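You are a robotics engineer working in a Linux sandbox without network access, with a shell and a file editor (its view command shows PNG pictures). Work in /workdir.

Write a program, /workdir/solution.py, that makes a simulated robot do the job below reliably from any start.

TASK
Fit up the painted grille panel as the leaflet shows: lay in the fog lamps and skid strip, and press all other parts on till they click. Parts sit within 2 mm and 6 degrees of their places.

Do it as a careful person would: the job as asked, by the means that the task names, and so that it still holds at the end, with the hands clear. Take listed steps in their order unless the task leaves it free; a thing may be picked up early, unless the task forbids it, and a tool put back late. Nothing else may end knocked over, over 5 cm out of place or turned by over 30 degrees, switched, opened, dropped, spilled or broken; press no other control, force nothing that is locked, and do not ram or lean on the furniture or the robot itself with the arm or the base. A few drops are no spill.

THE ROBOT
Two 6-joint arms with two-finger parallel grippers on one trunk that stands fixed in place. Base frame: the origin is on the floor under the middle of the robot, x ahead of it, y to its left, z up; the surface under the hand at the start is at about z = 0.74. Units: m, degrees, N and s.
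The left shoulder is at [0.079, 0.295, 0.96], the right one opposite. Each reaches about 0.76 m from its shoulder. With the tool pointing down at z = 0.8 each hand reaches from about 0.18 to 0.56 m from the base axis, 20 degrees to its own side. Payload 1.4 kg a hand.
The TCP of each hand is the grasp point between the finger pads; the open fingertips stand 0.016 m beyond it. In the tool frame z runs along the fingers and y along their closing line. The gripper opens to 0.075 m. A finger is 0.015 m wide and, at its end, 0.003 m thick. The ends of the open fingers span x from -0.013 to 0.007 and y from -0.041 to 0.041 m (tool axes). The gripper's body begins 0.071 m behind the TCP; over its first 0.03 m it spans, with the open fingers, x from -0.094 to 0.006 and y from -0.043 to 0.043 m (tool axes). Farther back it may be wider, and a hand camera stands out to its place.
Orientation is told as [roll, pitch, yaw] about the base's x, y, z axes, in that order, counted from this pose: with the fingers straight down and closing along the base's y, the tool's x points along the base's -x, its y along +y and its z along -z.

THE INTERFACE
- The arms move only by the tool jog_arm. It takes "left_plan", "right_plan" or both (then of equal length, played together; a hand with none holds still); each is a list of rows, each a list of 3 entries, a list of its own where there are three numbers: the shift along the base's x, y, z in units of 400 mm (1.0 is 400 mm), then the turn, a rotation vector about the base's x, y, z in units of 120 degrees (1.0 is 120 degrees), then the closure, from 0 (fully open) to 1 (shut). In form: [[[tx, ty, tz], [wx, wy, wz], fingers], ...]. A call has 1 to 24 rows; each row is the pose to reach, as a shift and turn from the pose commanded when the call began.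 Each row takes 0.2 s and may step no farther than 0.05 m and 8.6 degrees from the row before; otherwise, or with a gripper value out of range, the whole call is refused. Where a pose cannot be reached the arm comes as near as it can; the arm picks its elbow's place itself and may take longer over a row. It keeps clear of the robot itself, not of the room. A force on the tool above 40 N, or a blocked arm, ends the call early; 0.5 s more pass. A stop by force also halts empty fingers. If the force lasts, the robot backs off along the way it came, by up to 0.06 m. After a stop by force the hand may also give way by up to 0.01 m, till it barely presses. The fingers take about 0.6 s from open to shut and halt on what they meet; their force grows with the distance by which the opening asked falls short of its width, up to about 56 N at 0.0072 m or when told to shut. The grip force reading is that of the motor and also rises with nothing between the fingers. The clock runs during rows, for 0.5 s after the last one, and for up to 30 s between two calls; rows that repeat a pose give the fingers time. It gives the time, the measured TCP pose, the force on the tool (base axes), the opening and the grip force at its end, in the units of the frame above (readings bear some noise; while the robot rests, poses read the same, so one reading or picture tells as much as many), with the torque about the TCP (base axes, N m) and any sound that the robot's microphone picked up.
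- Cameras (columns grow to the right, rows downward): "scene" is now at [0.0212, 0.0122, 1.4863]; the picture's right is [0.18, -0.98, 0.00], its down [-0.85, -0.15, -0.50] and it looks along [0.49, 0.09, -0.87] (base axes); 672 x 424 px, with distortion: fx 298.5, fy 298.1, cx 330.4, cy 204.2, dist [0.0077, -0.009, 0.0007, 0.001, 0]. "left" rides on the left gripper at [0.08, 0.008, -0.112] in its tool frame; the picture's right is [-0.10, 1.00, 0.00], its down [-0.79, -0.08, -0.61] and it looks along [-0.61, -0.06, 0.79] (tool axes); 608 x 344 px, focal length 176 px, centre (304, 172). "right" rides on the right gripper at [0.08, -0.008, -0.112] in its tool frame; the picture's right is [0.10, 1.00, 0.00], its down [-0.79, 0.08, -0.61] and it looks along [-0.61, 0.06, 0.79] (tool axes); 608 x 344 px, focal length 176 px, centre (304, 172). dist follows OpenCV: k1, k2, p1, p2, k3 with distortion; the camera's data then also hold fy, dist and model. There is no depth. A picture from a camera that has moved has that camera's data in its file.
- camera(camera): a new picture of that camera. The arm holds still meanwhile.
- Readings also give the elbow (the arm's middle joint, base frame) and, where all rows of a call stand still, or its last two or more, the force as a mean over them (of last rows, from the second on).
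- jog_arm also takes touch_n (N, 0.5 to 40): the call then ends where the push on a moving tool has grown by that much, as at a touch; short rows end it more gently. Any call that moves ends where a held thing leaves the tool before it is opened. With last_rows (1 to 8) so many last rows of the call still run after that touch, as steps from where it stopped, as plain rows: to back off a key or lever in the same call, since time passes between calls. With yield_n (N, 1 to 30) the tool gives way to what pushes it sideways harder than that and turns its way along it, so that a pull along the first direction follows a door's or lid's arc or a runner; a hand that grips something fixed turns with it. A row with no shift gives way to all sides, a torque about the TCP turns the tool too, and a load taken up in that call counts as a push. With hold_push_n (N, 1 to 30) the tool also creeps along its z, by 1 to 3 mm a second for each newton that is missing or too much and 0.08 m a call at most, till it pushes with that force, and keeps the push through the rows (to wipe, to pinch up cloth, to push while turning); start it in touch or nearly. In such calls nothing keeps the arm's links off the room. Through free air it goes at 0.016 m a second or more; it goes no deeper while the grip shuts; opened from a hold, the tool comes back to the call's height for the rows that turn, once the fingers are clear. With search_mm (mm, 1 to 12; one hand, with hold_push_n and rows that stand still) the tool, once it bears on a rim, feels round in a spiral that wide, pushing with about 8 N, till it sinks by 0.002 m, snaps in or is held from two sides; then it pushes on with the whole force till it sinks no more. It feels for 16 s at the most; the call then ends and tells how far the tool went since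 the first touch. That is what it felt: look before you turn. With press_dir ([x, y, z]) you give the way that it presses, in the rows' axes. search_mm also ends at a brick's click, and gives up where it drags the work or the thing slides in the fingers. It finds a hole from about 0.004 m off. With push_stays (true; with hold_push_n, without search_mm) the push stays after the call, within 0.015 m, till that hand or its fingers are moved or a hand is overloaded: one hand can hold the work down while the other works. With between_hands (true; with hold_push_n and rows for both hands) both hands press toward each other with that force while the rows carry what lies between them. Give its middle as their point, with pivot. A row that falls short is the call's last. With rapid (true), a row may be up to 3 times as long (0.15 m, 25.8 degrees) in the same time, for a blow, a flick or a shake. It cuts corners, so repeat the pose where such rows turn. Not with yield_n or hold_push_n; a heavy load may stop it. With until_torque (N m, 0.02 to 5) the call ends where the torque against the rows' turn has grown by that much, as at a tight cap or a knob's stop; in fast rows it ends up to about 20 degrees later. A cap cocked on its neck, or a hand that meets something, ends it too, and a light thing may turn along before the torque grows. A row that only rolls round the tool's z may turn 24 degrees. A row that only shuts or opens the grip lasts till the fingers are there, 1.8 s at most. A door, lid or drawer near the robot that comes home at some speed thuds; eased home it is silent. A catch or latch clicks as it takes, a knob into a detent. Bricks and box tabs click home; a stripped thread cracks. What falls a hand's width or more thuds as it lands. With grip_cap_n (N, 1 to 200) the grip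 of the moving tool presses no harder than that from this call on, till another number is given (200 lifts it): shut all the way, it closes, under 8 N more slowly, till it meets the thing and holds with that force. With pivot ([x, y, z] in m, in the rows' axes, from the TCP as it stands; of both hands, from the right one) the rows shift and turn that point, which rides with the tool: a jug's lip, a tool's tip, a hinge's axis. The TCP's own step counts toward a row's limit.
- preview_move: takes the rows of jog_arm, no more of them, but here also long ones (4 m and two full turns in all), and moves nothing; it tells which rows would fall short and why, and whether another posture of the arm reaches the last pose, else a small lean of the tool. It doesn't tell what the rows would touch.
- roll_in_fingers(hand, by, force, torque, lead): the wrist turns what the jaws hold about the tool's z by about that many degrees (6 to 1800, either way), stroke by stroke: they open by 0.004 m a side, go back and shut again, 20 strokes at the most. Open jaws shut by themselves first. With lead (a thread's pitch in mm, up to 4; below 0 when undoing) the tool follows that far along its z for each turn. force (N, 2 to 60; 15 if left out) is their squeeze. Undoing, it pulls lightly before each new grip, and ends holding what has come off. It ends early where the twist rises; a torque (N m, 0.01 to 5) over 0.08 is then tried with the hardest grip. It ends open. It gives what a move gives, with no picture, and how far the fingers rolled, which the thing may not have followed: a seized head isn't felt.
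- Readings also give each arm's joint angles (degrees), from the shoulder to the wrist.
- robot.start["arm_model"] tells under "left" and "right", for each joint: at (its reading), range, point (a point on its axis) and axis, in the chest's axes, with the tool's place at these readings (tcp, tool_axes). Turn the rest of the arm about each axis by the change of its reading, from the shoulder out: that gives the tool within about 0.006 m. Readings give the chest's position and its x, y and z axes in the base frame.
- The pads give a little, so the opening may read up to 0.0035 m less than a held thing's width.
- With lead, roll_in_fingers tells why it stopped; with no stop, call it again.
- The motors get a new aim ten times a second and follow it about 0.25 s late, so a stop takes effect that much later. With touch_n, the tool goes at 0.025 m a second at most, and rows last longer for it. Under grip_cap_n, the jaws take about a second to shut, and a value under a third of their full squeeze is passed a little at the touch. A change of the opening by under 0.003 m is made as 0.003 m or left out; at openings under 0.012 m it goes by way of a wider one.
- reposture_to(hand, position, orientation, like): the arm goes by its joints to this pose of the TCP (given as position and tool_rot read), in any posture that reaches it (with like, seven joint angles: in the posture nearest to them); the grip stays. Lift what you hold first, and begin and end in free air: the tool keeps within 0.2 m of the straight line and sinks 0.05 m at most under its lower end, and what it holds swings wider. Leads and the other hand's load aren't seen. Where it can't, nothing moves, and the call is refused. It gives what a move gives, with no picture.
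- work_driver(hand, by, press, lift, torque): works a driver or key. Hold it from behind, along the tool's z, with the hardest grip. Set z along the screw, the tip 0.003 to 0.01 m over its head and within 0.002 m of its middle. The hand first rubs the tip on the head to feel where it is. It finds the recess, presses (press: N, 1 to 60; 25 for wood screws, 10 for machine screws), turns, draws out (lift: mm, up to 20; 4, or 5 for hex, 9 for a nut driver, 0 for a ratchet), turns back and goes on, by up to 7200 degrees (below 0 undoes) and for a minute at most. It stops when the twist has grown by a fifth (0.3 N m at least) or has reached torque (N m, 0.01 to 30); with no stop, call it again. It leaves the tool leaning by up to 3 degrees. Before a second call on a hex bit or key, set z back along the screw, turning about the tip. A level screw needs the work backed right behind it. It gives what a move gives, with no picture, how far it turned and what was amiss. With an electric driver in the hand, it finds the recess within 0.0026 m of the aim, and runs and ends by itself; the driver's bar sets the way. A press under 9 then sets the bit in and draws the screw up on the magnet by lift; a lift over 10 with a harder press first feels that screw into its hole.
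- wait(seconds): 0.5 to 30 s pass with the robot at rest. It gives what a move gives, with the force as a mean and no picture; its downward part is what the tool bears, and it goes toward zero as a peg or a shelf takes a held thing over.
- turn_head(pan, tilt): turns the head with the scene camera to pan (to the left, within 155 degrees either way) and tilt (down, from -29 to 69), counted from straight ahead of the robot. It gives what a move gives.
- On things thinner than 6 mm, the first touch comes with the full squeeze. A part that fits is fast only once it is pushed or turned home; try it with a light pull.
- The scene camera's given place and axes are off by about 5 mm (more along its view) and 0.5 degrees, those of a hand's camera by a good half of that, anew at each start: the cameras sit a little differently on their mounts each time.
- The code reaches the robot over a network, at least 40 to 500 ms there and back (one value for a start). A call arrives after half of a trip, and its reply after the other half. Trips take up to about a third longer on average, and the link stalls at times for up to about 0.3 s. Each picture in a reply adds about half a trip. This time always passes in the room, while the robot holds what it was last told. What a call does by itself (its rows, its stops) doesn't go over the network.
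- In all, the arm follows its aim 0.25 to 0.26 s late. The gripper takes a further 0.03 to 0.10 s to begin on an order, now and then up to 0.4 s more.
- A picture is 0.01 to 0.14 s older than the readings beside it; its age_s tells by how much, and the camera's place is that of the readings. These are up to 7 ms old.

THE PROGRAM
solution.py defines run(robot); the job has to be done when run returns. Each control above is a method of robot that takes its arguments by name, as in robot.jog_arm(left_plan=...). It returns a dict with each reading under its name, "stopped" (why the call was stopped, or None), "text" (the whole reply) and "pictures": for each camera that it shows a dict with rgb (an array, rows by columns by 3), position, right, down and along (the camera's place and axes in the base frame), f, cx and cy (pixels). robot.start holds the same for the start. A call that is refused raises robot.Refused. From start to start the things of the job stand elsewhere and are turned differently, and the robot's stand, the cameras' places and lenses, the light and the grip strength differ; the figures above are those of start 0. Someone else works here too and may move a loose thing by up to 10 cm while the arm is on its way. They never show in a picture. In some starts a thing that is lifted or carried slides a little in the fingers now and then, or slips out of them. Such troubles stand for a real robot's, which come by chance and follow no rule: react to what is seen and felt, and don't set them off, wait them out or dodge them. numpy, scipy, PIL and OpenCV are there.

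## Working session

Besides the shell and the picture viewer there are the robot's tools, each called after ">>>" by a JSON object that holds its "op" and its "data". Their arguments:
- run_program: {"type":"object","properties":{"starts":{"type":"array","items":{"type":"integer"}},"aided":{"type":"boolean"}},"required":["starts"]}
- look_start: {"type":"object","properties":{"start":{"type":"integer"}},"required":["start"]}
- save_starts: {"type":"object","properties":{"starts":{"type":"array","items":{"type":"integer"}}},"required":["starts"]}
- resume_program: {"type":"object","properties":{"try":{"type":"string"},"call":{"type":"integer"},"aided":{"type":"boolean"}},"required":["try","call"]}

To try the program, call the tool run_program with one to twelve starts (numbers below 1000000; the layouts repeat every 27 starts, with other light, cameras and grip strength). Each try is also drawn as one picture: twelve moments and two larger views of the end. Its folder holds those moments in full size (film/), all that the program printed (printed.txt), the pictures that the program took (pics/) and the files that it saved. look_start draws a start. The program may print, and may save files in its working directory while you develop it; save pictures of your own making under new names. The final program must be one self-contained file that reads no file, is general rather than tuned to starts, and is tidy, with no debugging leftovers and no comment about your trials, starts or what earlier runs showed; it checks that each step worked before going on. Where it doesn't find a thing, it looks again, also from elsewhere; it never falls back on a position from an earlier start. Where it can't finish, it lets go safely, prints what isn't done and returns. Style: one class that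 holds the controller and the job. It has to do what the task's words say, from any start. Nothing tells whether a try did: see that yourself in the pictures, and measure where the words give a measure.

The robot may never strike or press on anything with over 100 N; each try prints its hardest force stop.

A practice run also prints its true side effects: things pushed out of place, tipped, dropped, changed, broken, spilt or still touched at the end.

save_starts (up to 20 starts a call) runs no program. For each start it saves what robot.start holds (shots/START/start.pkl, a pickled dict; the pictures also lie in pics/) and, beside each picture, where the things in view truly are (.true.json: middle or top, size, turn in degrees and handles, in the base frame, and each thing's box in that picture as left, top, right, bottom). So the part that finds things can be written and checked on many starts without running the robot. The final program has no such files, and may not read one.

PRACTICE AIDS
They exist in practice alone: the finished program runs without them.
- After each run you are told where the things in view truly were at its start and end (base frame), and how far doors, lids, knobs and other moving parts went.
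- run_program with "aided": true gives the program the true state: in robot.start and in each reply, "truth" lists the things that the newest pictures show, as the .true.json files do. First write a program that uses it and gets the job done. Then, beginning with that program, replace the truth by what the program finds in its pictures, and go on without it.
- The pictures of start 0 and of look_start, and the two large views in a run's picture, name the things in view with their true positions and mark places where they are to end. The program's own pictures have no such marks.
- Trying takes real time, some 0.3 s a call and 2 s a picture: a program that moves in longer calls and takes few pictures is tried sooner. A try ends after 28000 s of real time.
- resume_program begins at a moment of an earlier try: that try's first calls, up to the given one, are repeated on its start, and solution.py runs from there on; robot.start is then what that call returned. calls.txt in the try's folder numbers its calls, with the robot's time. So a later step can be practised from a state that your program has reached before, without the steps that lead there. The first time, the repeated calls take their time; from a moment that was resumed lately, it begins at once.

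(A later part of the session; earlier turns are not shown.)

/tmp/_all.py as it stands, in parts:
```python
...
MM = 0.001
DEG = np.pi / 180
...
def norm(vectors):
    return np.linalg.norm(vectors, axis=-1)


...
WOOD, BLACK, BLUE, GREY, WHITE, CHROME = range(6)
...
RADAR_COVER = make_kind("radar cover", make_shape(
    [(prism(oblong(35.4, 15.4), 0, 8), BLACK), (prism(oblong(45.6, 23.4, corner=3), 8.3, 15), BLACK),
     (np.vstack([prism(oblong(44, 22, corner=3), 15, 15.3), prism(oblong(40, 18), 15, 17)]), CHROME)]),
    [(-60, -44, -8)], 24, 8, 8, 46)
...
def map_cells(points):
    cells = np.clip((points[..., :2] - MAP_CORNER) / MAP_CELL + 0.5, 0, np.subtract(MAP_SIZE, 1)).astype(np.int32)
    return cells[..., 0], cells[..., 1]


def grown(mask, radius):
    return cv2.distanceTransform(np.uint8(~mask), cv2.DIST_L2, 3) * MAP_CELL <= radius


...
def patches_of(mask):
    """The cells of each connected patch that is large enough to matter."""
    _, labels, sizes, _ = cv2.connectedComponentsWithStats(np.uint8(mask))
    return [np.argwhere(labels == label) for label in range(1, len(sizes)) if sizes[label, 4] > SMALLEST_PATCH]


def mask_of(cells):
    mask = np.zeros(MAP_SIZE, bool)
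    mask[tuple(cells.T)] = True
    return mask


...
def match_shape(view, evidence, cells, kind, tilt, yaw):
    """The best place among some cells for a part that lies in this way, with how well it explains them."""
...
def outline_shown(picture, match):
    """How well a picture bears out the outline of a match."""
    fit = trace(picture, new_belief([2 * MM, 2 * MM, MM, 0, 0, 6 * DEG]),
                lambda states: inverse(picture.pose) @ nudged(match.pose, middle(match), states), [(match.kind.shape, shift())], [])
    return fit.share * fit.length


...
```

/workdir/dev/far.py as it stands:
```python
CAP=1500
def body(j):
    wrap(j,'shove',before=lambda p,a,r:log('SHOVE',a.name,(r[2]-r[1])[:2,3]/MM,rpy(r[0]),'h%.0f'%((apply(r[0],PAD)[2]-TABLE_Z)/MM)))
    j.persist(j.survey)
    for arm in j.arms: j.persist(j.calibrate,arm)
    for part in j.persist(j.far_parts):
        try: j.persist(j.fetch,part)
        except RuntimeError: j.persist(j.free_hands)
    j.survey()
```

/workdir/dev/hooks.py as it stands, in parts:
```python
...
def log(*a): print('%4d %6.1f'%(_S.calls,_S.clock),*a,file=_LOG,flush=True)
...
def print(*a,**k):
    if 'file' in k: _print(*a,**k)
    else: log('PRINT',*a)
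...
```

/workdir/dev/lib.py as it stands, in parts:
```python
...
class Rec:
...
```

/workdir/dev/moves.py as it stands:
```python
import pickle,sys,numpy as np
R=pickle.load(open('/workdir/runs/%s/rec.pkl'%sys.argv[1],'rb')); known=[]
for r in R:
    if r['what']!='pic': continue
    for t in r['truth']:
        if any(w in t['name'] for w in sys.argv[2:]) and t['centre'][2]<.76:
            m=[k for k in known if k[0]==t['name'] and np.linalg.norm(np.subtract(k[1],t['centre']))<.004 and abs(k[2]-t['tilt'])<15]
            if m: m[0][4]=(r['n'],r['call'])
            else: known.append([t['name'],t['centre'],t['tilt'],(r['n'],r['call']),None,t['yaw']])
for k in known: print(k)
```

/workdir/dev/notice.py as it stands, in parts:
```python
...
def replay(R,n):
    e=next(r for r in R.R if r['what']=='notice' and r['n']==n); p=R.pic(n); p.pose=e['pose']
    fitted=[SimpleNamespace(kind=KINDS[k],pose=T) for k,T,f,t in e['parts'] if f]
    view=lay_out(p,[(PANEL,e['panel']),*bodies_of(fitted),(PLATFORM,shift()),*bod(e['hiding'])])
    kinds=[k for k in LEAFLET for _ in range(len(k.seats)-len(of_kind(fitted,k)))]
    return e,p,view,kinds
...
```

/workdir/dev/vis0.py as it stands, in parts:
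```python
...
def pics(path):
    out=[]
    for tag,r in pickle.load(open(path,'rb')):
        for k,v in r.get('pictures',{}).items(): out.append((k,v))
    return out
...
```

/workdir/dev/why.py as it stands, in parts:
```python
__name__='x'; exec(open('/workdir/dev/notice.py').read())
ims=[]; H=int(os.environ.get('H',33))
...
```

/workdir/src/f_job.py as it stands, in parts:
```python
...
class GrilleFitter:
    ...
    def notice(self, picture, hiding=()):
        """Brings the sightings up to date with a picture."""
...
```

>>> {"op": "run_program", "data": {"starts": [243,270,297,324,238,265,292,246,273,300,327,252], "aided": true}}

```text
start 243: the program ran to its end; ended at 242 s after 95 calls; force stops 0; side effects: none; picture: runs/034_start243/film.png
truly, at the start (base frame, m): fog lamp middle [0.41, 0.502, 0.758], turned -97.0 degrees; fog lamp middle [0.271, 0.518, 0.758], turned 159.0 degrees; skid strip middle [0.457, -0.327, 0.746], turned 3.0 degrees; longest chrome slat middle [0.283, 0.222, 0.747], turned 88.0 degrees; long chrome slat middle [0.324, -0.047, 0.747], turned -82.0 degrees; short chrome slat middle [0.401, -0.177, 0.747], turned 7.0 degrees; shortest chrome slat middle [0.367, 0.075, 0.747], turned 96.0 degrees; lamp ring middle [0.545, 0.39, 0.749], turned 129.0 degrees; lamp ring middle [0.384, 0.355, 0.749], turned 76.0 degrees; running lamp middle [0.443, 0.574, 0.749], turned -1.0 degrees; running lamp middle [0.235, 0.173, 0.749], turned 96.0 degrees; parking sensor middle [0.621, 0.161, 0.75], turned -51.0 degrees; parking sensor middle [0.464, -0.256, 0.75], turned -4.0 degrees; radar cover middle [0.616, 0.063, 0.748], turned -98.0 degrees; front camera middle [0.582, -0.163, 0.751], turned -16.0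 degrees; towing eye cover middle [0.271, -0.242, 0.748], turned 130.0 degrees
truly, at the end (base frame, m): fog lamp middle [0.41, 0.502, 0.758], turned -97.0 degrees; fog lamp middle [0.271, 0.518, 0.758], turned 159.0 degrees; skid strip middle [0.457, -0.327, 0.746], turned 3.0 degrees; longest chrome slat middle [0.283, 0.222, 0.747], turned 88.0 degrees; long chrome slat middle [0.324, -0.047, 0.747], turned -82.0 degrees; short chrome slat middle [0.401, -0.177, 0.747], turned 7.0 degrees; shortest chrome slat middle [0.414, 0.418, 0.747], turned 169.0 degrees; lamp ring middle [0.545, 0.39, 0.749], turned 129.0 degrees; lamp ring middle [0.384, 0.355, 0.749], turned 76.0 degrees; running lamp middle [0.443, 0.574, 0.749], turned -1.0 degrees; running lamp middle [0.235, 0.173, 0.749], turned 96.0 degrees; parking sensor middle [0.621, 0.161, 0.75], turned -51.0 degrees; parking sensor middle [0.464, -0.256, 0.75], turned -4.0 degrees; radar cover middle [0.616, 0.063, 0.748], turned -98.0 degrees; front camera middle [0.582, -0.163, 0.751], turned -16.0 degrees; towing eye cover middle [0.271, -0.242, 0.748], turned 130.0 degrees

start 270: the program ran to its end; ended at 230 s after 75 calls; force stops 0; side effects: none; picture: runs/034_start270/film.png
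truly, at the start (base frame, m): fog lamp middle [0.41, 0.502, 0.758], turned -97.0 degrees; fog lamp middle [0.271, 0.518, 0.758], turned 159.0 degrees; skid strip middle [0.457, -0.327, 0.746], turned 3.0 degrees; longest chrome slat middle [0.283, 0.222, 0.747], turned 88.0 degrees; long chrome slat middle [0.324, -0.047, 0.747], turned -82.0 degrees; short chrome slat middle [0.401, -0.177, 0.747], turned 7.0 degrees; shortest chrome slat middle [0.367, 0.075, 0.747], turned 96.0 degrees; lamp ring middle [0.545, 0.39, 0.749], turned 129.0 degrees; lamp ring middle [0.384, 0.355, 0.749], turned 76.0 degrees; running lamp middle [0.443, 0.574, 0.749], turned -1.0 degrees; running lamp middle [0.235, 0.173, 0.749], turned 96.0 degrees; parking sensor middle [0.621, 0.161, 0.75], turned -51.0 degrees; parking sensor middle [0.464, -0.256, 0.75], turned -4.0 degrees; radar cover middle [0.616, 0.063, 0.748], turned -98.0 degrees; front camera middle [0.582, -0.163, 0.751], turned -16.0 degrees; towing eye cover middle [0.271, -0.242, 0.748], turned 130.0 degrees
truly, at the end (base frame, m): fog lamp middle [0.41, 0.502, 0.758], turned -97.0 degrees; fog lamp middle [0.271, 0.518, 0.758], turned 159.0 degrees; skid strip middle [0.457, -0.327, 0.746], turned 3.0 degrees; longest chrome slat middle [0.283, 0.222, 0.747], turned 88.0 degrees; long chrome slat middle [0.324, -0.047, 0.747], turned -82.0 degrees; short chrome slat middle [0.401, -0.177, 0.747], turned 7.0 degrees; shortest chrome slat middle [0.252, 0.35, 0.747], turned -108.0 degrees; lamp ring middle [0.545, 0.39, 0.749], turned 129.0 degrees; lamp ring middle [0.384, 0.355, 0.749], turned 76.0 degrees; running lamp middle [0.443, 0.574, 0.749], turned -1.0 degrees; running lamp middle [0.235, 0.173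, 0.749], turned 96.0 degrees; parking sensor middle [0.621, 0.161, 0.75], turned -51.0 degrees; parking sensor middle [0.464, -0.256, 0.75], turned -4.0 degrees; radar cover middle [0.616, 0.063, 0.748], turned -98.0 degrees; front camera middle [0.582, -0.163, 0.751], turned -16.0 degrees; towing eye cover middle [0.271, -0.242, 0.748], turned 130.0 degrees

start 297: the program ran to its end; ended at 198 s after 73 calls; force stops 0; side effects: none; picture: runs/034_start297/film.png
truly, at the start (base frame, m): fog lamp middle [0.41, 0.502, 0.758], turned -97.0 degrees; fog lamp middle [0.27, 0.518, 0.758], turned 159.0 degrees; skid strip middle [0.457, -0.327, 0.746], turned 3.0 degrees; longest chrome slat middle [0.283, 0.222, 0.747], turned 88.0 degrees; long chrome slat middle [0.324, -0.047, 0.747], turned -82.0 degrees; short chrome slat middle [0.401, -0.177, 0.747], turned 7.0 degrees; shortest chrome slat middle [0.367, 0.075, 0.747], turned 96.0 degrees; lamp ring middle [0.545, 0.39, 0.749], turned 129.0 degrees; lamp ring middle [0.384, 0.355, 0.749], turned 76.0 degrees; running lamp middle [0.443, 0.574, 0.749], turned -1.0 degrees; running lamp middle [0.235, 0.173, 0.749], turned 96.0 degrees; parking sensor middle [0.621, 0.162, 0.75], turned -51.0 degrees; parking sensor middle [0.464, -0.256, 0.75], turned -4.0 degrees; radar cover middle [0.616, 0.063, 0.748], turned -98.0 degrees; front camera middle [0.582, -0.162, 0.751], turned -16.0 degrees; towing eye cover middle [0.271, -0.242, 0.748], turned 130.0 degrees
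truly, at the end (base frame, m): fog lamp middle [0.41, 0.502, 0.758], turned -97.0 degrees; fog lamp middle [0.27, 0.518, 0.758], turned 159.0 degrees; skid strip middle [0.457, -0.327, 0.746], turned 3.0 degrees; longest chrome slat middle [0.283, 0.222, 0.747], turned 88.0 degrees; long chrome slat middle [0.324, -0.047, 0.747], turned -82.0 degrees; short chrome slat middle [0.401, -0.177, 0.747], turned 7.0 degrees; shortest chrome slat middle [0.427, 0.45, 0.747], turned -151.0 degrees; lamp ring middle [0.545, 0.39, 0.749], turned 129.0 degrees; lamp ring middle [0.384, 0.355, 0.749], turned 76.0 degrees; running lamp middle [0.443, 0.574, 0.749], turned -1.0 degrees; running lamp middle [0.235, 0.173, 0.749], turned 96.0 degrees; parking sensor middle [0.621, 0.162, 0.75], turned -51.0 degrees; parking sensor middle [0.464, -0.256, 0.75], turned -4.0 degrees; radar cover middle [0.616, 0.063, 0.748], turned -98.0 degrees; front camera middle [0.582, -0.162, 0.751], turned -16.0 degrees; towing eye cover middle [0.271, -0.242, 0.748], turned 130.0 degrees

start 324: the program ran to its end; ended at 259 s after 101 calls; force stops 0; side effects: none; picture: runs/034_start324/film.png
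truly, at the start (base frame, m): fog lamp middle [0.41, 0.502, 0.758], turned -97.0 degrees; fog lamp middle [0.271, 0.518, 0.758], turned 159.0 degrees; skid strip middle [0.457, -0.327, 0.746], turned 3.0 degrees; longest chrome slat middle [0.283, 0.222, 0.747], turned 88.0 degrees; long chrome slat middle [0.324, -0.047, 0.747], turned -82.0 degrees; short chrome slat middle [0.401, -0.177, 0.747], turned 7.0 degrees; shortest chrome slat middle [0.367, 0.075, 0.747], turned 96.0 degrees; lamp ring middle [0.545, 0.39, 0.749], turned 129.0 degrees; lamp ring middle [0.384, 0.355, 0.749], turned 76.0 degrees; running lamp middle [0.443, 0.574, 0.749], turned -1.0 degrees; running lamp middle [0.235, 0.173, 0.749], turned 96.0 degrees; parking sensor middle [0.621, 0.161, 0.75], turned -51.0 degrees; parking sensor middle [0.464, -0.256, 0.75], turned -4.0 degrees; radar cover middle [0.616, 0.063, 0.748], turned -98.0 degrees; front camera middle [0.582, -0.163, 0.751], turned -16.0 degrees; towing eye cover middle [0.271, -0.242, 0.748], turned 130.0 degrees
truly, at the end (base frame, m): fog lamp middle [0.41, 0.502, 0.758], turned -97.0 degrees; fog lamp middle [0.271, 0.518, 0.758], turned 159.0 degrees; skid strip middle [0.457, -0.327, 0.746], turned 3.0 degrees; longest chrome slat middle [0.283, 0.222, 0.747], turned 88.0 degrees; long chrome slat middle [0.324, -0.047, 0.747], turned -82.0 degrees; short chrome slat middle [0.401, -0.177, 0.747], turned 7.0 degrees; shortest chrome slat middle [0.253, 0.37, 0.747], turned -109.0 degrees; lamp ring middle [0.545, 0.39, 0.749], turned 129.0 degrees; lamp ring middle [0.384, 0.355, 0.749], turned 76.0 degrees; running lamp middle [0.443, 0.574, 0.749], turned -1.0 degrees; running lamp middle [0.235, 0.173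, 0.749], turned 96.0 degrees; parking sensor middle [0.621, 0.161, 0.75], turned -51.0 degrees; parking sensor middle [0.464, -0.256, 0.75], turned -4.0 degrees; radar cover middle [0.616, 0.063, 0.748], turned -98.0 degrees; front camera middle [0.582, -0.163, 0.751], turned -16.0 degrees; towing eye cover middle [0.271, -0.242, 0.748], turned 130.0 degrees

start 238: the program ran to its end; ended at 294 s after 113 calls; force stops 0; side effects: none; picture: runs/034_start238/film.png
truly, at the start (base frame, m): fog lamp middle [0.619, 0.261, 0.758], turned -122.0 degrees; fog lamp middle [0.735, 0.225, 0.758], turned 125.0 degrees; skid strip middle [0.673, -0.553, 0.746], turned -8.0 degrees; longest chrome slat middle [0.368, 0.023, 0.747], turned -92.0 degrees; long chrome slat middle [0.462, -0.066, 0.747], turned 93.0 degrees; short chrome slat middle [0.379, -0.233, 0.747], turned -88.0 degrees; shortest chrome slat middle [0.419, -0.092, 0.747], turned 97.0 degrees; lamp ring middle [0.759, 0.115, 0.749], turned -134.0 degrees; lamp ring middle [0.704, 0.359, 0.749], turned -141.0 degrees; running lamp middle [0.465, 0.259, 0.749], turned -176.0 degrees; running lamp middle [0.414, 0.191, 0.749], turned -113.0 degrees; parking sensor middle [0.615, -0.424, 0.75], turned -18.0 degrees; parking sensor middle [0.418, -0.258, 0.75], turned -92.0 degrees; radar cover middle [0.384, -0.527, 0.748], turned 94.0 degrees; front camera middle [0.539, -0.424, 0.751], turned 180.0 degrees; towing eye cover middle [0.34, -0.281, 0.748], turned 103.0 degrees
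truly, at the end (base frame, m): fog lamp middle [0.619, 0.261, 0.758], turned -122.0 degrees; fog lamp middle [0.735, 0.225, 0.758], turned 125.0 degrees; skid strip middle [0.673, -0.553, 0.746], turned -8.0 degrees; longest chrome slat middle [0.368, 0.023, 0.747], turned -92.0 degrees; long chrome slat middle [0.37, 0.295, 0.747], turned 89.0 degrees; short chrome slat middle [0.379, -0.233, 0.747], turned -88.0 degrees; shortest chrome slat middle [0.419, -0.092, 0.747], turned 97.0 degrees; lamp ring middle [0.496, 0.195, 0.749], turned -145.0 degrees; lamp ring middle [0.704, 0.359, 0.749], turned -141.0 degrees; running lamp middle [0.465, 0.259, 0.749], turned -176.0 degrees; running lamp middle [0.414, 0.191, 0.749], turned -113.0 degrees; parking sensor middle [0.615, -0.424, 0.75], turned -18.0 degrees; parking sensor middle [0.418, -0.258, 0.75], turned -92.0 degrees; radar cover middle [0.384, -0.527, 0.748], turned 94.0 degrees; front camera middle [0.539, -0.424, 0.751], turned 180.0 degrees; towing eye cover middle [0.34, -0.281, 0.748], turned 103.0 degrees

start 265: the program ran to its end; ended at 347 s after 125 calls; force stops 0; side effects: none; picture: runs/034_start265/film.png
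truly, at the start (base frame, m): fog lamp middle [0.619, 0.261, 0.758], turned -122.0 degrees; fog lamp middle [0.735, 0.225, 0.758], turned 125.0 degrees; skid strip middle [0.673, -0.553, 0.746], turned -8.0 degrees; longest chrome slat middle [0.368, 0.023, 0.747], turned -92.0 degrees; long chrome slat middle [0.462, -0.066, 0.747], turned 93.0 degrees; short chrome slat middle [0.379, -0.233, 0.747], turned -88.0 degrees; shortest chrome slat middle [0.419, -0.092, 0.747], turned 97.0 degrees; lamp ring middle [0.759, 0.115, 0.749], turned -134.0 degrees; lamp ring middle [0.704, 0.359, 0.749], turned -141.0 degrees; running lamp middle [0.465, 0.259, 0.749], turned -176.0 degrees; running lamp middle [0.414, 0.191, 0.749], turned -113.0 degrees; parking sensor middle [0.615, -0.424, 0.75], turned -18.0 degrees; parking sensor middle [0.418, -0.258, 0.75], turned -92.0 degrees; radar cover middle [0.384, -0.527, 0.748], turned 94.0 degrees; front camera middle [0.539, -0.424, 0.751], turned 180.0 degrees; towing eye cover middle [0.34, -0.281, 0.748], turned 103.0 degrees
truly, at the end (base frame, m): fog lamp middle [0.619, 0.261, 0.758], turned -122.0 degrees; fog lamp middle [0.735, 0.225, 0.758], turned 125.0 degrees; skid strip middle [0.673, -0.553, 0.746], turned -8.0 degrees; longest chrome slat middle [0.368, 0.023, 0.747], turned -92.0 degrees; long chrome slat middle [0.462, -0.644, 0.747], turned -163.0 degrees; short chrome slat middle [0.379, -0.233, 0.747], turned -88.0 degrees; shortest chrome slat middle [0.419, -0.092, 0.747], turned 97.0 degrees; lamp ring middle [0.538, 0.22, 0.749], turned 173.0 degrees; lamp ring middle [0.704, 0.359, 0.749], turned -141.0 degrees; running lamp middle [0.465, 0.259, 0.749], turned -176.0 degrees; running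 lamp middle [0.414, 0.191, 0.749], turned -113.0 degrees; parking sensor middle [0.615, -0.424, 0.75], turned -18.0 degrees; parking sensor middle [0.418, -0.258, 0.75], turned -92.0 degrees; radar cover middle [0.384, -0.527, 0.748], turned 94.0 degrees; front camera middle [0.539, -0.424, 0.751], turned 180.0 degrees; towing eye cover middle [0.34, -0.281, 0.748], turned 103.0 degrees

start 292: the program ran to its end; ended at 318 s after 112 calls; force stops 0; side effects: none; picture: runs/034_start292/film.png
truly, at the start (base frame, m): fog lamp middle [0.619, 0.261, 0.758], turned -122.0 degrees; fog lamp middle [0.735, 0.225, 0.758], turned 125.0 degrees; skid strip middle [0.673, -0.553, 0.746], turned -8.0 degrees; longest chrome slat middle [0.368, 0.023, 0.747], turned -92.0 degrees; long chrome slat middle [0.462, -0.066, 0.747], turned 93.0 degrees; short chrome slat middle [0.379, -0.233, 0.747], turned -88.0 degrees; shortest chrome slat middle [0.419, -0.092, 0.747], turned 97.0 degrees; lamp ring middle [0.759, 0.115, 0.749], turned -134.0 degrees; lamp ring middle [0.704, 0.359, 0.749], turned -141.0 degrees; running lamp middle [0.465, 0.259, 0.749], turned -176.0 degrees; running lamp middle [0.414, 0.191, 0.749], turned -113.0 degrees; parking sensor middle [0.615, -0.424, 0.75], turned -18.0 degrees; parking sensor middle [0.418, -0.258, 0.75], turned -92.0 degrees; radar cover middle [0.384, -0.527, 0.748], turned 94.0 degrees; front camera middle [0.539, -0.424, 0.751], turned 180.0 degrees; towing eye cover middle [0.34, -0.281, 0.748], turned 103.0 degrees
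truly, at the end (base frame, m): fog lamp middle [0.619, 0.261, 0.758], turned -122.0 degrees; fog lamp middle [0.735, 0.225, 0.758], turned 125.0 degrees; skid strip middle [0.673, -0.553, 0.746], turned -8.0 degrees; longest chrome slat middle [0.368, 0.023, 0.747], turned -92.0 degrees; long chrome slat middle [0.328, 0.18, 0.747], turned 91.0 degrees; short chrome slat middle [0.379, -0.233, 0.747], turned -88.0 degrees; shortest chrome slat middle [0.419, -0.092, 0.747], turned 97.0 degrees; lamp ring middle [0.561, 0.209, 0.749], turned 161.0 degrees; lamp ring middle [0.704, 0.359, 0.749], turned -141.0 degrees; running lamp middle [0.465, 0.259, 0.749], turned -176.0 degrees; running lamp middle [0.414, 0.191, 0.749], turned -113.0 degrees; parking sensor middle [0.615, -0.424, 0.75], turned -18.0 degrees; parking sensor middle [0.418, -0.258, 0.75], turned -92.0 degrees; radar cover middle [0.384, -0.527, 0.748], turned 94.0 degrees; front camera middle [0.539, -0.424, 0.751], turned 180.0 degrees; towing eye cover middle [0.34, -0.281, 0.748], turned 103.0 degrees

start 246: the program ran to its end; ended at 438 s after 162 calls; force stops 0; side effects: none; picture: runs/034_start246/film.png
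truly, at the start (base frame, m): fog lamp middle [0.713, 0.08, 0.758], turned 59.0 degrees; fog lamp middle [0.733, 0.304, 0.758], turned -52.0 degrees; skid strip middle [0.567, -0.449, 0.746], turned -3.0 degrees; longest chrome slat middle [0.342, 0.219, 0.747], turned -92.0 degrees; long chrome slat middle [0.379, -0.045, 0.747], turned -85.0 degrees; short chrome slat middle [0.35, -0.065, 0.747], turned 95.0 degrees; shortest chrome slat middle [0.403, 0.069, 0.747], turned -82.0 degrees; lamp ring middle [0.425, 0.304, 0.749], turned -135.0 degrees; lamp ring middle [0.523, 0.406, 0.749], turned -151.0 degrees; running lamp middle [0.654, 0.291, 0.749], turned 88.0 degrees; running lamp middle [0.314, 0.426, 0.749], turned 15.0 degrees; parking sensor middle [0.697, 0.001, 0.75], turned -162.0 degrees; parking sensor middle [0.687, -0.207, 0.75], turned -154.0 degrees; radar cover middle [0.478, -0.246, 0.748], turned 174.0 degrees; front camera middle [0.329, -0.393, 0.751], turned -53.0 degrees; towing eye cover middle [0.358, -0.465, 0.748], turned 3.0 degrees
truly, at the end (base frame, m): fog lamp middle [0.509, 0.309, 0.758], turned -4.0 degrees; fog lamp middle [0.733, 0.304, 0.758], turned -52.0 degrees; skid strip middle [0.567, -0.449, 0.746], turned -3.0 degrees; longest chrome slat middle [0.342, 0.219, 0.747], turned -92.0 degrees; long chrome slat middle [0.379, -0.045, 0.747], turned -85.0 degrees; short chrome slat middle [0.35, -0.065, 0.747], turned 95.0 degrees; shortest chrome slat middle [0.403, 0.069, 0.747], turned -82.0 degrees; lamp ring middle [0.425, 0.304, 0.749], turned -135.0 degrees; lamp ring middle [0.523, 0.406, 0.749], turned -151.0 degrees; running lamp middle [0.654, 0.291, 0.749], turned 88.0 degrees; running lamp middle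 [0.314, 0.426, 0.749], turned 15.0 degrees; parking sensor middle [0.549, -0.263, 0.75], turned -134.0 degrees; parking sensor middle [0.687, -0.207, 0.75], turned -154.0 degrees; radar cover middle [0.478, -0.246, 0.748], turned 174.0 degrees; front camera middle [0.329, -0.393, 0.751], turned -53.0 degrees; towing eye cover middle [0.358, -0.465, 0.748], turned 3.0 degrees

start 273: the program ran to its end; ended at 334 s after 126 calls; force stops 0; side effects: none; picture: runs/034_start273/film.png
truly, at the start (base frame, m): fog lamp middle [0.713, 0.08, 0.758], turned 59.0 degrees; fog lamp middle [0.733, 0.304, 0.758], turned -52.0 degrees; skid strip middle [0.567, -0.449, 0.746], turned -3.0 degrees; longest chrome slat middle [0.342, 0.219, 0.747], turned -92.0 degrees; long chrome slat middle [0.379, -0.045, 0.747], turned -85.0 degrees; short chrome slat middle [0.35, -0.065, 0.747], turned 95.0 degrees; shortest chrome slat middle [0.403, 0.069, 0.747], turned -82.0 degrees; lamp ring middle [0.425, 0.304, 0.749], turned -135.0 degrees; lamp ring middle [0.523, 0.406, 0.749], turned -151.0 degrees; running lamp middle [0.654, 0.291, 0.749], turned 88.0 degrees; running lamp middle [0.314, 0.426, 0.749], turned 15.0 degrees; parking sensor middle [0.697, 0.001, 0.75], turned -162.0 degrees; parking sensor middle [0.687, -0.207, 0.75], turned -154.0 degrees; radar cover middle [0.478, -0.246, 0.748], turned 174.0 degrees; front camera middle [0.329, -0.393, 0.751], turned -53.0 degrees; towing eye cover middle [0.358, -0.465, 0.748], turned 3.0 degrees
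truly, at the end (base frame, m): fog lamp middle [0.553, 0.324, 0.758], turned 2.0 degrees; fog lamp middle [0.733, 0.304, 0.758], turned -52.0 degrees; skid strip middle [0.567, -0.449, 0.746], turned -3.0 degrees; longest chrome slat middle [0.342, 0.219, 0.747], turned -92.0 degrees; long chrome slat middle [0.379, -0.045, 0.747], turned -85.0 degrees; short chrome slat middle [0.35, -0.065, 0.747], turned 95.0 degrees; shortest chrome slat middle [0.403, 0.069, 0.747], turned -82.0 degrees; lamp ring middle [0.425, 0.304, 0.749], turned -135.0 degrees; lamp ring middle [0.523, 0.406, 0.749], turned -151.0 degrees; running lamp middle [0.654, 0.291, 0.749], turned 88.0 degrees; running lamp middle [0.314, 0.426, 0.749], turned 15.0 degrees; parking sensor middle [0.573, -0.271, 0.75], turned 153.0 degrees; parking sensor middle [0.687, -0.207, 0.75], turned -154.0 degrees; radar cover middle [0.478, -0.246, 0.748], turned 174.0 degrees; front camera middle [0.329, -0.393, 0.751], turned -53.0 degrees; towing eye cover middle [0.358, -0.465, 0.748], turned 3.0 degrees

start 300: the program ran to its end; ended at 441 s after 169 calls; force stops 0; side effects: none; picture: runs/034_start300/film.png
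truly, at the start (base frame, m): fog lamp middle [0.713, 0.08, 0.758], turned 59.0 degrees; fog lamp middle [0.733, 0.304, 0.758], turned -52.0 degrees; skid strip middle [0.567, -0.449, 0.746], turned -3.0 degrees; longest chrome slat middle [0.342, 0.219, 0.747], turned -92.0 degrees; long chrome slat middle [0.379, -0.045, 0.747], turned -85.0 degrees; short chrome slat middle [0.35, -0.065, 0.747], turned 95.0 degrees; shortest chrome slat middle [0.403, 0.069, 0.747], turned -82.0 degrees; lamp ring middle [0.425, 0.304, 0.749], turned -135.0 degrees; lamp ring middle [0.523, 0.406, 0.749], turned -151.0 degrees; running lamp middle [0.654, 0.291, 0.749], turned 88.0 degrees; running lamp middle [0.314, 0.426, 0.749], turned 15.0 degrees; parking sensor middle [0.697, 0.001, 0.75], turned -162.0 degrees; parking sensor middle [0.687, -0.207, 0.75], turned -154.0 degrees; radar cover middle [0.478, -0.246, 0.748], turned 174.0 degrees; front camera middle [0.329, -0.393, 0.751], turned -53.0 degrees; towing eye cover middle [0.358, -0.465, 0.748], turned 3.0 degrees
truly, at the end (base frame, m): fog lamp middle [0.557, 0.319, 0.758], turned 24.0 degrees; fog lamp middle [0.733, 0.304, 0.758], turned -52.0 degrees; skid strip middle [0.567, -0.449, 0.746], turned -3.0 degrees; longest chrome slat middle [0.342, 0.219, 0.747], turned -92.0 degrees; long chrome slat middle [0.379, -0.045, 0.747], turned -85.0 degrees; short chrome slat middle [0.35, -0.065, 0.747], turned 95.0 degrees; shortest chrome slat middle [0.403, 0.069, 0.747], turned -82.0 degrees; lamp ring middle [0.425, 0.304, 0.749], turned -135.0 degrees; lamp ring middle [0.523, 0.406, 0.749], turned -151.0 degrees; running lamp middle [0.654, 0.291, 0.749], turned 88.0 degrees; running lamp middle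 [0.314, 0.426, 0.749], turned 15.0 degrees; parking sensor middle [0.385, 0.234, 0.75], turned 133.0 degrees; parking sensor middle [0.687, -0.207, 0.75], turned -154.0 degrees; radar cover middle [0.478, -0.246, 0.748], turned 174.0 degrees; front camera middle [0.329, -0.393, 0.751], turned -53.0 degrees; towing eye cover middle [0.358, -0.465, 0.748], turned 3.0 degrees

start 327: the program ran to its end; ended at 415 s after 159 calls; force stops 0; side effects: none; picture: runs/034_start327/film.png
truly, at the start (base frame, m): fog lamp middle [0.713, 0.08, 0.758], turned 59.0 degrees; fog lamp middle [0.733, 0.304, 0.758], turned -52.0 degrees; skid strip middle [0.567, -0.449, 0.746], turned -3.0 degrees; longest chrome slat middle [0.342, 0.219, 0.747], turned -92.0 degrees; long chrome slat middle [0.379, -0.045, 0.747], turned -85.0 degrees; short chrome slat middle [0.35, -0.065, 0.747], turned 95.0 degrees; shortest chrome slat middle [0.403, 0.069, 0.747], turned -82.0 degrees; lamp ring middle [0.425, 0.304, 0.749], turned -135.0 degrees; lamp ring middle [0.523, 0.406, 0.749], turned -151.0 degrees; running lamp middle [0.654, 0.291, 0.749], turned 88.0 degrees; running lamp middle [0.314, 0.426, 0.749], turned 15.0 degrees; parking sensor middle [0.697, 0.001, 0.75], turned -162.0 degrees; parking sensor middle [0.687, -0.207, 0.75], turned -154.0 degrees; radar cover middle [0.478, -0.246, 0.748], turned 174.0 degrees; front camera middle [0.329, -0.393, 0.751], turned -53.0 degrees; towing eye cover middle [0.358, -0.465, 0.748], turned 3.0 degrees
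truly, at the end (base frame, m): fog lamp middle [0.551, 0.313, 0.758], turned 1.0 degrees; fog lamp middle [0.733, 0.304, 0.758], turned -52.0 degrees; skid strip middle [0.567, -0.449, 0.746], turned -3.0 degrees; longest chrome slat middle [0.342, 0.219, 0.747], turned -92.0 degrees; long chrome slat middle [0.379, -0.045, 0.747], turned -85.0 degrees; short chrome slat middle [0.35, -0.065, 0.747], turned 95.0 degrees; shortest chrome slat middle [0.403, 0.069, 0.747], turned -82.0 degrees; lamp ring middle [0.425, 0.304, 0.749], turned -135.0 degrees; lamp ring middle [0.523, 0.406, 0.749], turned -151.0 degrees; running lamp middle [0.654, 0.291, 0.749], turned 88.0 degrees; running lamp middle [0.314, 0.426, 0.749], turned 15.0 degrees; parking sensor middle [0.548, -0.269, 0.75], turned 163.0 degrees; parking sensor middle [0.687, -0.207, 0.75], turned -154.0 degrees; radar cover middle [0.478, -0.246, 0.748], turned 174.0 degrees; front camera middle [0.329, -0.393, 0.751], turned -53.0 degrees; towing eye cover middle [0.358, -0.465, 0.748], turned 3.0 degrees

start 252: the program ran to its end; ended at 321 s after 126 calls; force stops 0; side effects: none; picture: runs/034_start252/film.png
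truly, at the start (base frame, m): fog lamp middle [0.473, 0.398, 0.758], turned -162.0 degrees; fog lamp middle [0.603, 0.408, 0.758], turned 7.0 degrees; skid strip middle [0.57, -0.414, 0.746], turned 0.0 degrees; longest chrome slat middle [0.385, 0.139, 0.747], turned 87.0 degrees; long chrome slat middle [0.416, -0.122, 0.747], turned -88.0 degrees; short chrome slat middle [0.371, -0.123, 0.747], turned -91.0 degrees; shortest chrome slat middle [0.444, 0.102, 0.747], turned -92.0 degrees; lamp ring middle [0.525, 0.317, 0.749], turned 167.0 degrees; lamp ring middle [0.766, 0.366, 0.749], turned 173.0 degrees; running lamp middle [0.617, 0.317, 0.749], turned 0.0 degrees; running lamp middle [0.424, 0.486, 0.749], turned -37.0 degrees; parking sensor middle [0.562, -0.308, 0.75], turned 131.0 degrees; parking sensor middle [0.511, -0.273, 0.75], turned -95.0 degrees; radar cover middle [0.76, -0.224, 0.748], turned -7.0 degrees; front camera middle [0.502, -0.511, 0.751], turned -147.0 degrees; towing eye cover middle [0.685, -0.337, 0.748], turned -173.0 degrees
truly, at the end (base frame, m): fog lamp middle [0.473, 0.398, 0.758], turned -162.0 degrees; fog lamp middle [0.603, 0.408, 0.758], turned 7.0 degrees; skid strip middle [0.57, -0.414, 0.746], turned 0.0 degrees; longest chrome slat middle [0.385, 0.139, 0.747], turned 87.0 degrees; long chrome slat middle [0.416, -0.122, 0.747], turned -88.0 degrees; short chrome slat middle [0.371, -0.123, 0.747], turned -91.0 degrees; shortest chrome slat middle [0.444, 0.102, 0.747], turned -92.0 degrees; lamp ring middle [0.525, 0.317, 0.749], turned 167.0 degrees; lamp ring middle [0.446, 0.287, 0.749], turned 101.0 degrees; running lamp middle [0.617, 0.317, 0.749], turned 0.0 degrees; running lamp middle [0.424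, 0.486, 0.749], turned -37.0 degrees; parking sensor middle [0.562, -0.308, 0.75], turned 131.0 degrees; parking sensor middle [0.511, -0.273, 0.75], turned -95.0 degrees; radar cover middle [0.836, -0.235, 0.749], turned -6.0 degrees; front camera middle [0.502, -0.511, 0.751], turned -147.0 degrees; towing eye cover middle [0.685, -0.337, 0.748], turned -173.0 degrees
```

```bash
cd /workdir
cat > dev/fl.sh <<'E'
#!/bin/sh
grep -E "PLAN|SHOVE|felt|picked|PRINT|thud|LOOKR" /workdir/runs/$1/log.txt | sed -E 's/^ *([0-9]+) +[0-9.]+/\1/; s/-> \[[^]]*\]//; s/STOP \[[^]]*\]//; s/Trouble: //; s/true-ref//; s/yaw.*tilt/t/; s/ +/ /g' | cut -c1-${W:-105}
E
chmod +x dev/fl.sh; for s in 243 324 252 246 300; do echo == $s; dev/fl.sh 034_start$s; done; python3 dev/moves.py 034_start252 radar
```

```text
== 243
47 PLAN s1 left cost 318 at [372. 72.] [ 0 0 -85] w12 #17 [-5. 3. 0.] t 0
53 felt 12.4 False
59 felt 12.2 False
64 felt 12.1 False
65 PRINT the fingers don't get round the shortest chrome slat.
69 PLAN s1 left cost 293 at [370.5 75. ] [ 5 1 -84] w11 #21 [-3.5 0. 0. ] t 0
75 felt -0.8 True
84 picked #23 gap 11.4 grip [-0.4 -0. -3.1 -1.8 -1.3 -0.1] [-5.2 -1.1 0. ] t 0
== 324
47 PLAN s1 left cost 293 at [366. 73.5] [ 5 -3 -85] w11 #17 [1. 1.5 0. ] t 0
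53 felt -0.1 True
62 PRINT the left arm was held up (stopped in row 4 (left hand): the held thing left the tool; the comman
76 PLAN s1 left cost 137 at [366. 72.] [ 2 0 -87] w11 #22 [0. 3. 0.] t 0
82 felt 0.2 True
91 picked #24 gap 11.0 grip [ 1. 0. -2.8 -0.5 -0.5 -0. ] [-0.9 -1.4 -0. ] t 0
== 252
44 PLAN radar right cost 222 at [ 751.5 -225. ] [ -7 -48 18] w32 #16 [ 8.5 1. -0.5] t 0
48 PRINT the radar cover isn't where it was seen.
53 PRINT neither hand can get there.
60 PRINT neither hand can get there.
62 PRINT neither hand can get there.
64 PRINT neither hand can get there.
69 PLAN radar left cost inf at [ 831. -238.5] [ 0 -60 174] w24 seat #23 [5. 3.5 0.5] t 0
69 PRINT the radar cover is out of reach.
76 PLAN ring left cost 226 at [760.5 363. ] [ -3 -53 6] w57 #24 [5.5 3. 0.2] t 0
95 picked #25 gap 55.2 grip [ 5.7 -0. -1.1 0.7 2.8 -1. ] [2. 0.2 0.2] t 0
106 PLAN rivet left cost 128 at [446.7 -42.4] [ 1 -41 18] w29 #27 
112 felt 0.3 True
115 picked #29 gap 26.7 grip [ 1.8 0. -2.8 -0. 0.5 0. ] 
== 246
53 PLAN sens left cost 308 at [691.5 1.5] [-36 -32 36] w24 #16 [ 5.5 -0.5 -0.5] t 0
53 SHOVE left [-16.3 -36.5] [-44 -2 63] h16
73 PLAN sens right cost 161 at [684. -30.] [ -1 -46 24] w21 #19 [ 5. 2. -0.5] t 0
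73 SHOVE right [ -3.7 -69.9] [-42 -16 106] h18
85 PLAN sens right cost 160 at [697.5 -69. ] [ -1 -46 21] w21 #21 [ 4.5 2. -0.5] t 0
85 SHOVE right [-21.8 -33.5] [-45 -8 106] h16
99 PLAN sens right cost 69 at [ 675. -103.5] [ 0 -40 30] w22 #23 [ 6. 0.5 -0.5] t 0
105 felt 6.2 False
109 picked #24 gap 20.5 grip [ 0.1 -0. -3.7 0. 0.1 -0. ] [ 5.2 1.4 -0.5] t 0
120 PLAN fog left cost 144 at [709.5 79.5] [ 3 -47 -19] w48 #26 [4.5 0.5 0. ] t 0
130 picked #27 gap 47.4 grip [ 0.1 -0. -4.7 -0.9 0.2 1. ] [ 2.6 5. -0. ] t 0
140 PLAN rivet left cost 133 at [ 429. -103.4] [ 2 -37 -4] w30 #29 
145 felt 1.1 True
152 picked #31 gap 7.1 grip [-0.5 0. -0.6 -0.9 0.1 0.7] 
== 300
49 PLAN fog left cost 150 at [709.5 84. ] [ -3 -47 -14] w48 #16 [ 3.5 -4. 0. ] t 0
58 picked #17 gap 47.0 grip [ 0.2 0. -3.7 0.9 0.2 -0.9] [ 2.7 -3.4 0. ] t 0
68 PLAN sens left cost 301 at [693. 6.] [ 37 -33 -91] w24 #19 [ 4. -5. -0.5] t 0
68 SHOVE right [-28.5 63.9] [ 45 -11 -59] h17
88 PLAN sens left cost 89 at [673.5 43.5] [ 0 -44 -17] w22 #21 [ 4.5 -4.5 -0.5] t 0
112 picked #23 gap 20.4 grip [ 2. -0. -3.5 -0. 0.2 0. ] [ 6.3 0.6 -0.5] t 0
125 PLAN rivet right cost 89 at [ 637.6 -289.6] [ 0 -39 -63] w16 #25 
131 felt 0.1 True
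134 picked #27 gap 14.4 grip [ 1.1 0. -2.7 -0.2 0.2 0.1] 
146 PLAN rivet left cost 121 at [ 430.7 -100.4] [ 0 -37 6] w29 #29 
152 felt 0.9 True
159 picked #31 gap 27.1 grip [ 0.2 -0. -0.6 0.1 0.1 -0.1] 
['radar cover', [0.76, -0.224, 0.748], 0, (1, 4), (16, 44), -7.0]
['radar cover', [0.821, -0.233, 0.749], 0, (17, 48), None, -7.0]
['radar cover', [0.836, -0.235, 0.749], 0, (18, 53), (31, 126), -6.0]
```

```bash
cd /workdir && cat dev/notice.py | head -30 | cut -c1-220; cat > dev/t_radar.py <<'E'
__name__='x'; exec(open('/workdir/dev/notice.py').read())
K=RADAR_COVER; K.falls=np.array([60,90])*DEG
def ways_of(view,cells):
    evidence=np.where(view.seen&~grown(mask_of(cells),4*MM),np.float32(-1),view.evidence); evidence[WOOD]=np.maximum(evidence[WOOD],0); out=[]
    for tilt in [0,*K.falls]:
        rough=max((match_shape(view,evidence,cells,K,tilt,y*DEG) for y in (np.arange(0,360,15) if tilt else np.arange(0,180,15))),key=score_of)
        out.append(max((match_shape(view,evidence,cells,K,tilt,y) for y in rough.yaw+np.arange(-4,5)*.8*MM/K.shape.radius),key=score_of))
    return out
for a in sys.argv[1:]:
    R=Rec(a); cnt=0
    for n in [e['n'] for e in R.R if e['what']=='notice']:
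        T=[t for t in R.pics[n]['truth'] if t['name']==K.name and t['centre'][2]<.76]
        if not T or cnt>=9: continue
        e,p,view,kinds=replay(R,n); c=np.array(map_cells(np.array(T[0]['centre'])))
        if not view.seen[tuple(c)]: continue
        P=[q for q in patches_of(view.present) if norm(q-c).min()<4 and len(q)<2000]
        if not P: continue
        W=ways_of(view,P[0]); cnt+=1
        if T[0]['tilt']>20 or max(w.score for w in W[1:])>.93*W[0].score:
            print(a[4:],n,R.pics[n]['cam'],'T',T[0]['tilt'],T[0]['yaw']%360,'|',' | '.join('%.2f y%d o%.0f'%(w.score/W[0].score,w.yaw/DEG%360,outline_shown(view.picture,w)) for w in W),flush=True)
E
export OMP_NUM_THREADS=1; (timeout 560 python3 dev/t_radar.py 033_start1035 028_start224 $(cd runs; ls -d 030_start101[2-7]) > /tmp/s1.txt 2>&1 &  timeout 560 python3 dev/t_radar.py $(cd runs; ls -d 033_start102[349] 033_start103[178] 033_start104[25] 033_start1052) > /tmp/s2.txt 2>&1; wait); cat /tmp/s1.txt /tmp/s2.txt
```

```text
exec(open('/workdir/dev/lib.py').read())
SHORT={k.name:n for k,n in zip(LEAFLET,['s4','s3','s2','s1','fog','ring','run','sens','tow','cam','radar','strip','rivet'])}
def brief(parts): return ' '.join('%s%s(%.3f,%.3f)%s%.1f'%(SHORT[p.kind.name],'/%d'%round(p.tilt/DEG) if p.tilt!=p.kind.tilts[0] else '',*middle(p)[:2],'w' if p.whole else 'p',p.worth) for p in parts)
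def replay(R,n):
    e=next(r for r in R.R if r['what']=='notice' and r['n']==n); p=R.pic(n); p.pose=e['pose']
    fitted=[SimpleNamespace(kind=KINDS[k],pose=T) for k,T,f,t in e['parts'] if f]
    view=lay_out(p,[(PANEL,e['panel']),*bodies_of(fitted),(PLATFORM,shift()),*bod(e['hiding'])])
    kinds=[k for k in LEAFLET for _ in range(len(k.seats)-len(of_kind(fitted,k)))]
    return e,p,view,kinds
def topim(p,view,found=(),bulky=None,box=(100,700,200,1000)):
    im=sample(p.rgb,project(p,apply(inverse(p.pose),MAP_POINTS))); im[~view.seen]*=.45
    if bulky is not None: im[bulky&grown(~bulky,.002)]=(255,0,0)
    im=im.clip(0,255).astype(np.uint8)
    for m in found:
        k=hull_of([m[0].covered]); im[grown(k,.002)&~k]=(0,255,0)
    return im[box[0]:box[1],box[2]:box[3]][::-1,::-1]
if __name__=='__main__':
    ims=[]
    for a in sys.argv[1:]:
        r,ns=a.split(':'); R=Rec(r)
        for n in map(int,ns.split(',')):
            e,p,view,kinds=replay(R,n); bulky=set_aside_bulky(view); found=find_things(view,[k for k in LEAFLET if any(k is x for x in kinds)])
            print(r,n,brief([m[0] for m in found])); ims.append(label(topim(p,view,found,bulky),'%s #%d'%(r[9:],n)))
    z=float(os.environ.get('Z',.8)); save('a',cv2.resize(grid(ims,int(os.environ.get('C',2))),None,fx=z,fy=z,interpolation=cv2.INTER_AREA))
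start1035 19 scene T 60 1.0 | 1.00 y0 o6 | 1.04 y356 o19 | 1.07 y358 o10
start1035 20 right T 60 1.0 | 1.00 y1 o16 | 1.04 y356 o12 | 1.13 y0 o22
start1035 37 right T 90 339.0 | 1.00 y161 o46 | 0.91 y345 o14 | 1.01 y337 o38
start1035 46 right T 90 339.0 | 1.00 y161 o40 | 0.93 y345 o11 | 0.98 y337 o33
start1035 131 right T 90 339.0 | 1.00 y159 o30 | 0.95 y159 o26 | 1.05 y341 o50
start1035 153 right T 90 339.0 | 1.00 y163 o16 | 0.94 y159 o21 | 1.05 y339 o56
start224 1 scene T 0 254.0 | 1.00 y71 o28 | 0.93 y63 o5 | 1.09 y69 o19
start224 113 right T 0 254.0 | 1.00 y73 o71 | 0.93 y264 o12 | 1.04 y256 o25
start224 144 right T 0 254.0 | 1.00 y73 o62 | 1.05 y69 o7 | 1.14 y76 o8
start224 148 left T 60 0.0 | 1.00 y0 o29 | 0.93 y356 o21 | 0.87 y3 o9
start224 169 left T 60 0.0 | 1.00 y0 o15 | 1.38 y0 o11 | 1.80 y180 o6
start224 173 left T 0 351.0 | 1.00 y172 o61 | 0.96 y172 o33 | 1.12 y350 o37
start1012 1 scene T 0 206.0 | 1.00 y24 o21 | 0.85 y39 o6 | 0.95 y31 o16
start1013 15 right T 0 145.0 | 1.00 y144 o82 | 0.88 y322 o18 | 0.98 y324 o42
start1013 161 right T 0 145.0 | 1.00 y144 o64 | 0.90 y144 o44 | 0.95 y324 o38
start1014 15 right T 0 326.0 | 1.00 y144 o85 | 0.87 y148 o37 | 0.97 y326 o31
start1014 16 right T 0 326.0 | 1.00 y144 o70 | 0.90 y320 o15 | 0.97 y322 o40
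start1014 155 right T 0 326.0 | 1.00 y144 o63 | 0.93 y326 o44 | 0.94 y146 o25
start1015 1 scene T 0 240.0 | 1.00 y59 o30 | 0.88 y239 o29 | 0.97 y59 o18
start1015 105 scene T 0 240.0 | 1.00 y59 o32 | 0.88 y241 o28 | 0.98 y58 o19
start1015 120 right T 0 240.0 | 1.00 y59 o51 | 0.87 y236 o28 | 1.00 y58 o22
start1015 158 right T 0 240.0 | 1.00 y63 o73 | 0.94 y58 o25 | 0.86 y245 o8
start1016 1 scene T 0 23.0 | 1.00 y22 o20 | 0.88 y202 o20 | 0.96 y28 o17
start1016 17 scene T 0 23.0 | 1.00 y22 o20 | 0.87 y204 o20 | 0.97 y31 o17
start1016 39 left T 0 23.0 | 1.00 y119 o2 | 0.01 y106 o2 | 0.33 y14 o12
start1016 68 scene T 0 23.0 | 1.00 y20 o22 | 0.88 y204 o20 | 0.95 y26 o16
start1017 1 scene T 0 226.0 | 1.00 y41 o18 | 0.93 y50 o9 | 1.01 y45 o13
start1017 15 left T 0 226.0 | 1.00 y43 o65 | 0.86 y223 o27 | 0.96 y43 o26
start1017 16 scene T 0 226.0 | 1.00 y41 o18 | 0.91 y50 o9 | 1.00 y45 o13
start1024 1 scene T 0 140.0 | 1.00 y140 o20 | 0.87 y142 o5 | 0.99 y133 o14
start1024 15 right T 0 140.0 | 1.00 y138 o70 | 0.92 y135 o23 | 0.97 y136 o31
start1024 16 right T 0 140.0 | 1.00 y140 o75 | 0.90 y320 o43 | 0.95 y140 o35
start1024 29 right T 0 2.0 | 1.00 y3 o48 | 0.88 y14 o9 | 0.95 y1 o19
start1024 145 right T 0 2.0 | 1.00 y5 o41 | 0.85 y178 o17 | 0.94 y358 o23
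start1024 154 right T 0 2.0 | 1.00 y0 o42 | 0.91 y180 o26 | 0.97 y358 o10
start1029 57 scene T 0 174.0 | 1.00 y356 o24 | 0.91 y180 o12 | 0.96 y0 o17
start1031 15 right T 0 125.0 | 1.00 y127 o47 | 0.93 y303 o14 | 0.96 y305 o26
start1037 1 scene T 0 190.0 | 1.00 y9 o29 | 0.87 y0 o6 | 1.08 y11 o20
start1038 1 scene T 0 19.0 | 1.00 y18 o20 | 0.87 y200 o20 | 0.96 y22 o17
start1038 15 left T 0 19.0 | 1.00 y18 o45 | 0.87 y198 o23 | 0.94 y16 o17
start1042 1 scene T 0 240.0 | 1.00 y58 o20 | 0.86 y65 o8 | 0.98 y63 o13
start1042 140 right T 0 240.0 | 1.00 y59 o52 | 0.84 y239 o32 | 0.93 y59 o23
start1045 25 right T 0 104.0 | 1.00 y106 o54 | 0.93 y99 o6 | 0.88 y106 o30
start1045 112 right T 0 104.0 | 1.00 y105 o40 | 0.90 y273 o13 | 1.14 y281 o25
start1045 121 scene T 0 104.0 | 1.00 y106 o23 | 0.88 y281 o15 | 0.94 y101 o17
start1045 127 right T 0 104.0 | 1.00 y106 o77 | 0.91 y105 o28 | 1.08 y286 o35
start1045 158 right T 0 104.0 | 1.00 y103 o70 | 0.95 y285 o31 | 0.81 y290 o8
start1052 1 scene T 0 356.0 | 1.00 y356 o23 | 0.86 y176 o14 | 0.94 y1 o14
start1052 79 scene T 0 356.0 | 1.00 y352 o21 | 0.87 y176 o15 | 0.95 y5 o16
start1052 171 right T 0 356.0 | 1.00 y356 o62 | 0.92 y358 o36 | 1.01 y180 o36
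```

```bash
cd /workdir && cat > dev/hasfallen.py <<'E'
import glob,pickle,collections
usual={'front camera':(90,73,74),'push rivet':(75,0)}
for f in sorted(glob.glob('/workdir/runs/0[23]*/rec.pkl')):
    try: R=pickle.load(open(f,'rb'))
    except Exception: continue
    N={r['n'] for r in R if r['what']=='notice'}; d=collections.defaultdict(list)
    for r in R:
        if r['what']=='pic' and r['n'] in N:
            for t in r['truth']:
                if t['centre'][2]<.7585 and 'tilt' in t and min(abs(t['tilt']-u) for u in usual.get(t['name'],(0,)))>25: d[t['name'].split()[-1]+str(round(t['tilt']/10)*10)].append(r['n'])
    if d: print(f.split('/')[3],{k:(v[0],v[-1],len(v)) for k,v in d.items()})
E
timeout 500 python3 dev/hasfallen.py
```

```text
020_start57 {'sensor80': (17, 200, 83)}
020_start63 {'cover60': (17, 157, 59)}
020_start70 {'lamp70': (138, 207, 70)}
020_start76 {'slat90': (51, 66, 6)}
022_start103 {'sensor80': (31, 39, 3)}
022_start111 {'sensor80': (40, 64, 12), 'lamp70': (52, 64, 4)}
022_start117 {'sensor80': (40, 48, 3)}
022_start138 {'lamp70': (38, 58, 6)}
022_start144 {'camera150': (47, 55, 3)}
022_start90 {'sensor80': (47, 55, 3), 'camera170': (51, 55, 2)}
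022_start92 {'sensor80': (37, 53, 5)}
023_start174 {'slat90': (47, 100, 7)}
027_start200 {'camera0': (31, 306, 173)}
027_start201 {'sensor80': (49, 192, 82), 'lamp90': (110, 192, 75)}
028_start217 {'slat90': (22, 108, 76)}
028_start224 {'cover60': (148, 169, 2)}
030_start1015 {'lamp90': (104, 106, 3)}
030_start1025 {'sensor80': (20, 123, 13)}
033_start1024 {'lamp90': (115, 115, 1)}
033_start1029 {'sensor80': (27, 225, 89)}
033_start1031 {'lamp90': (131, 136, 3)}
033_start1035 {'cover60': (18, 20, 3), 'cover90': (24, 243, 27)}
033_start1048 {'slat90': (32, 135, 71)}
```

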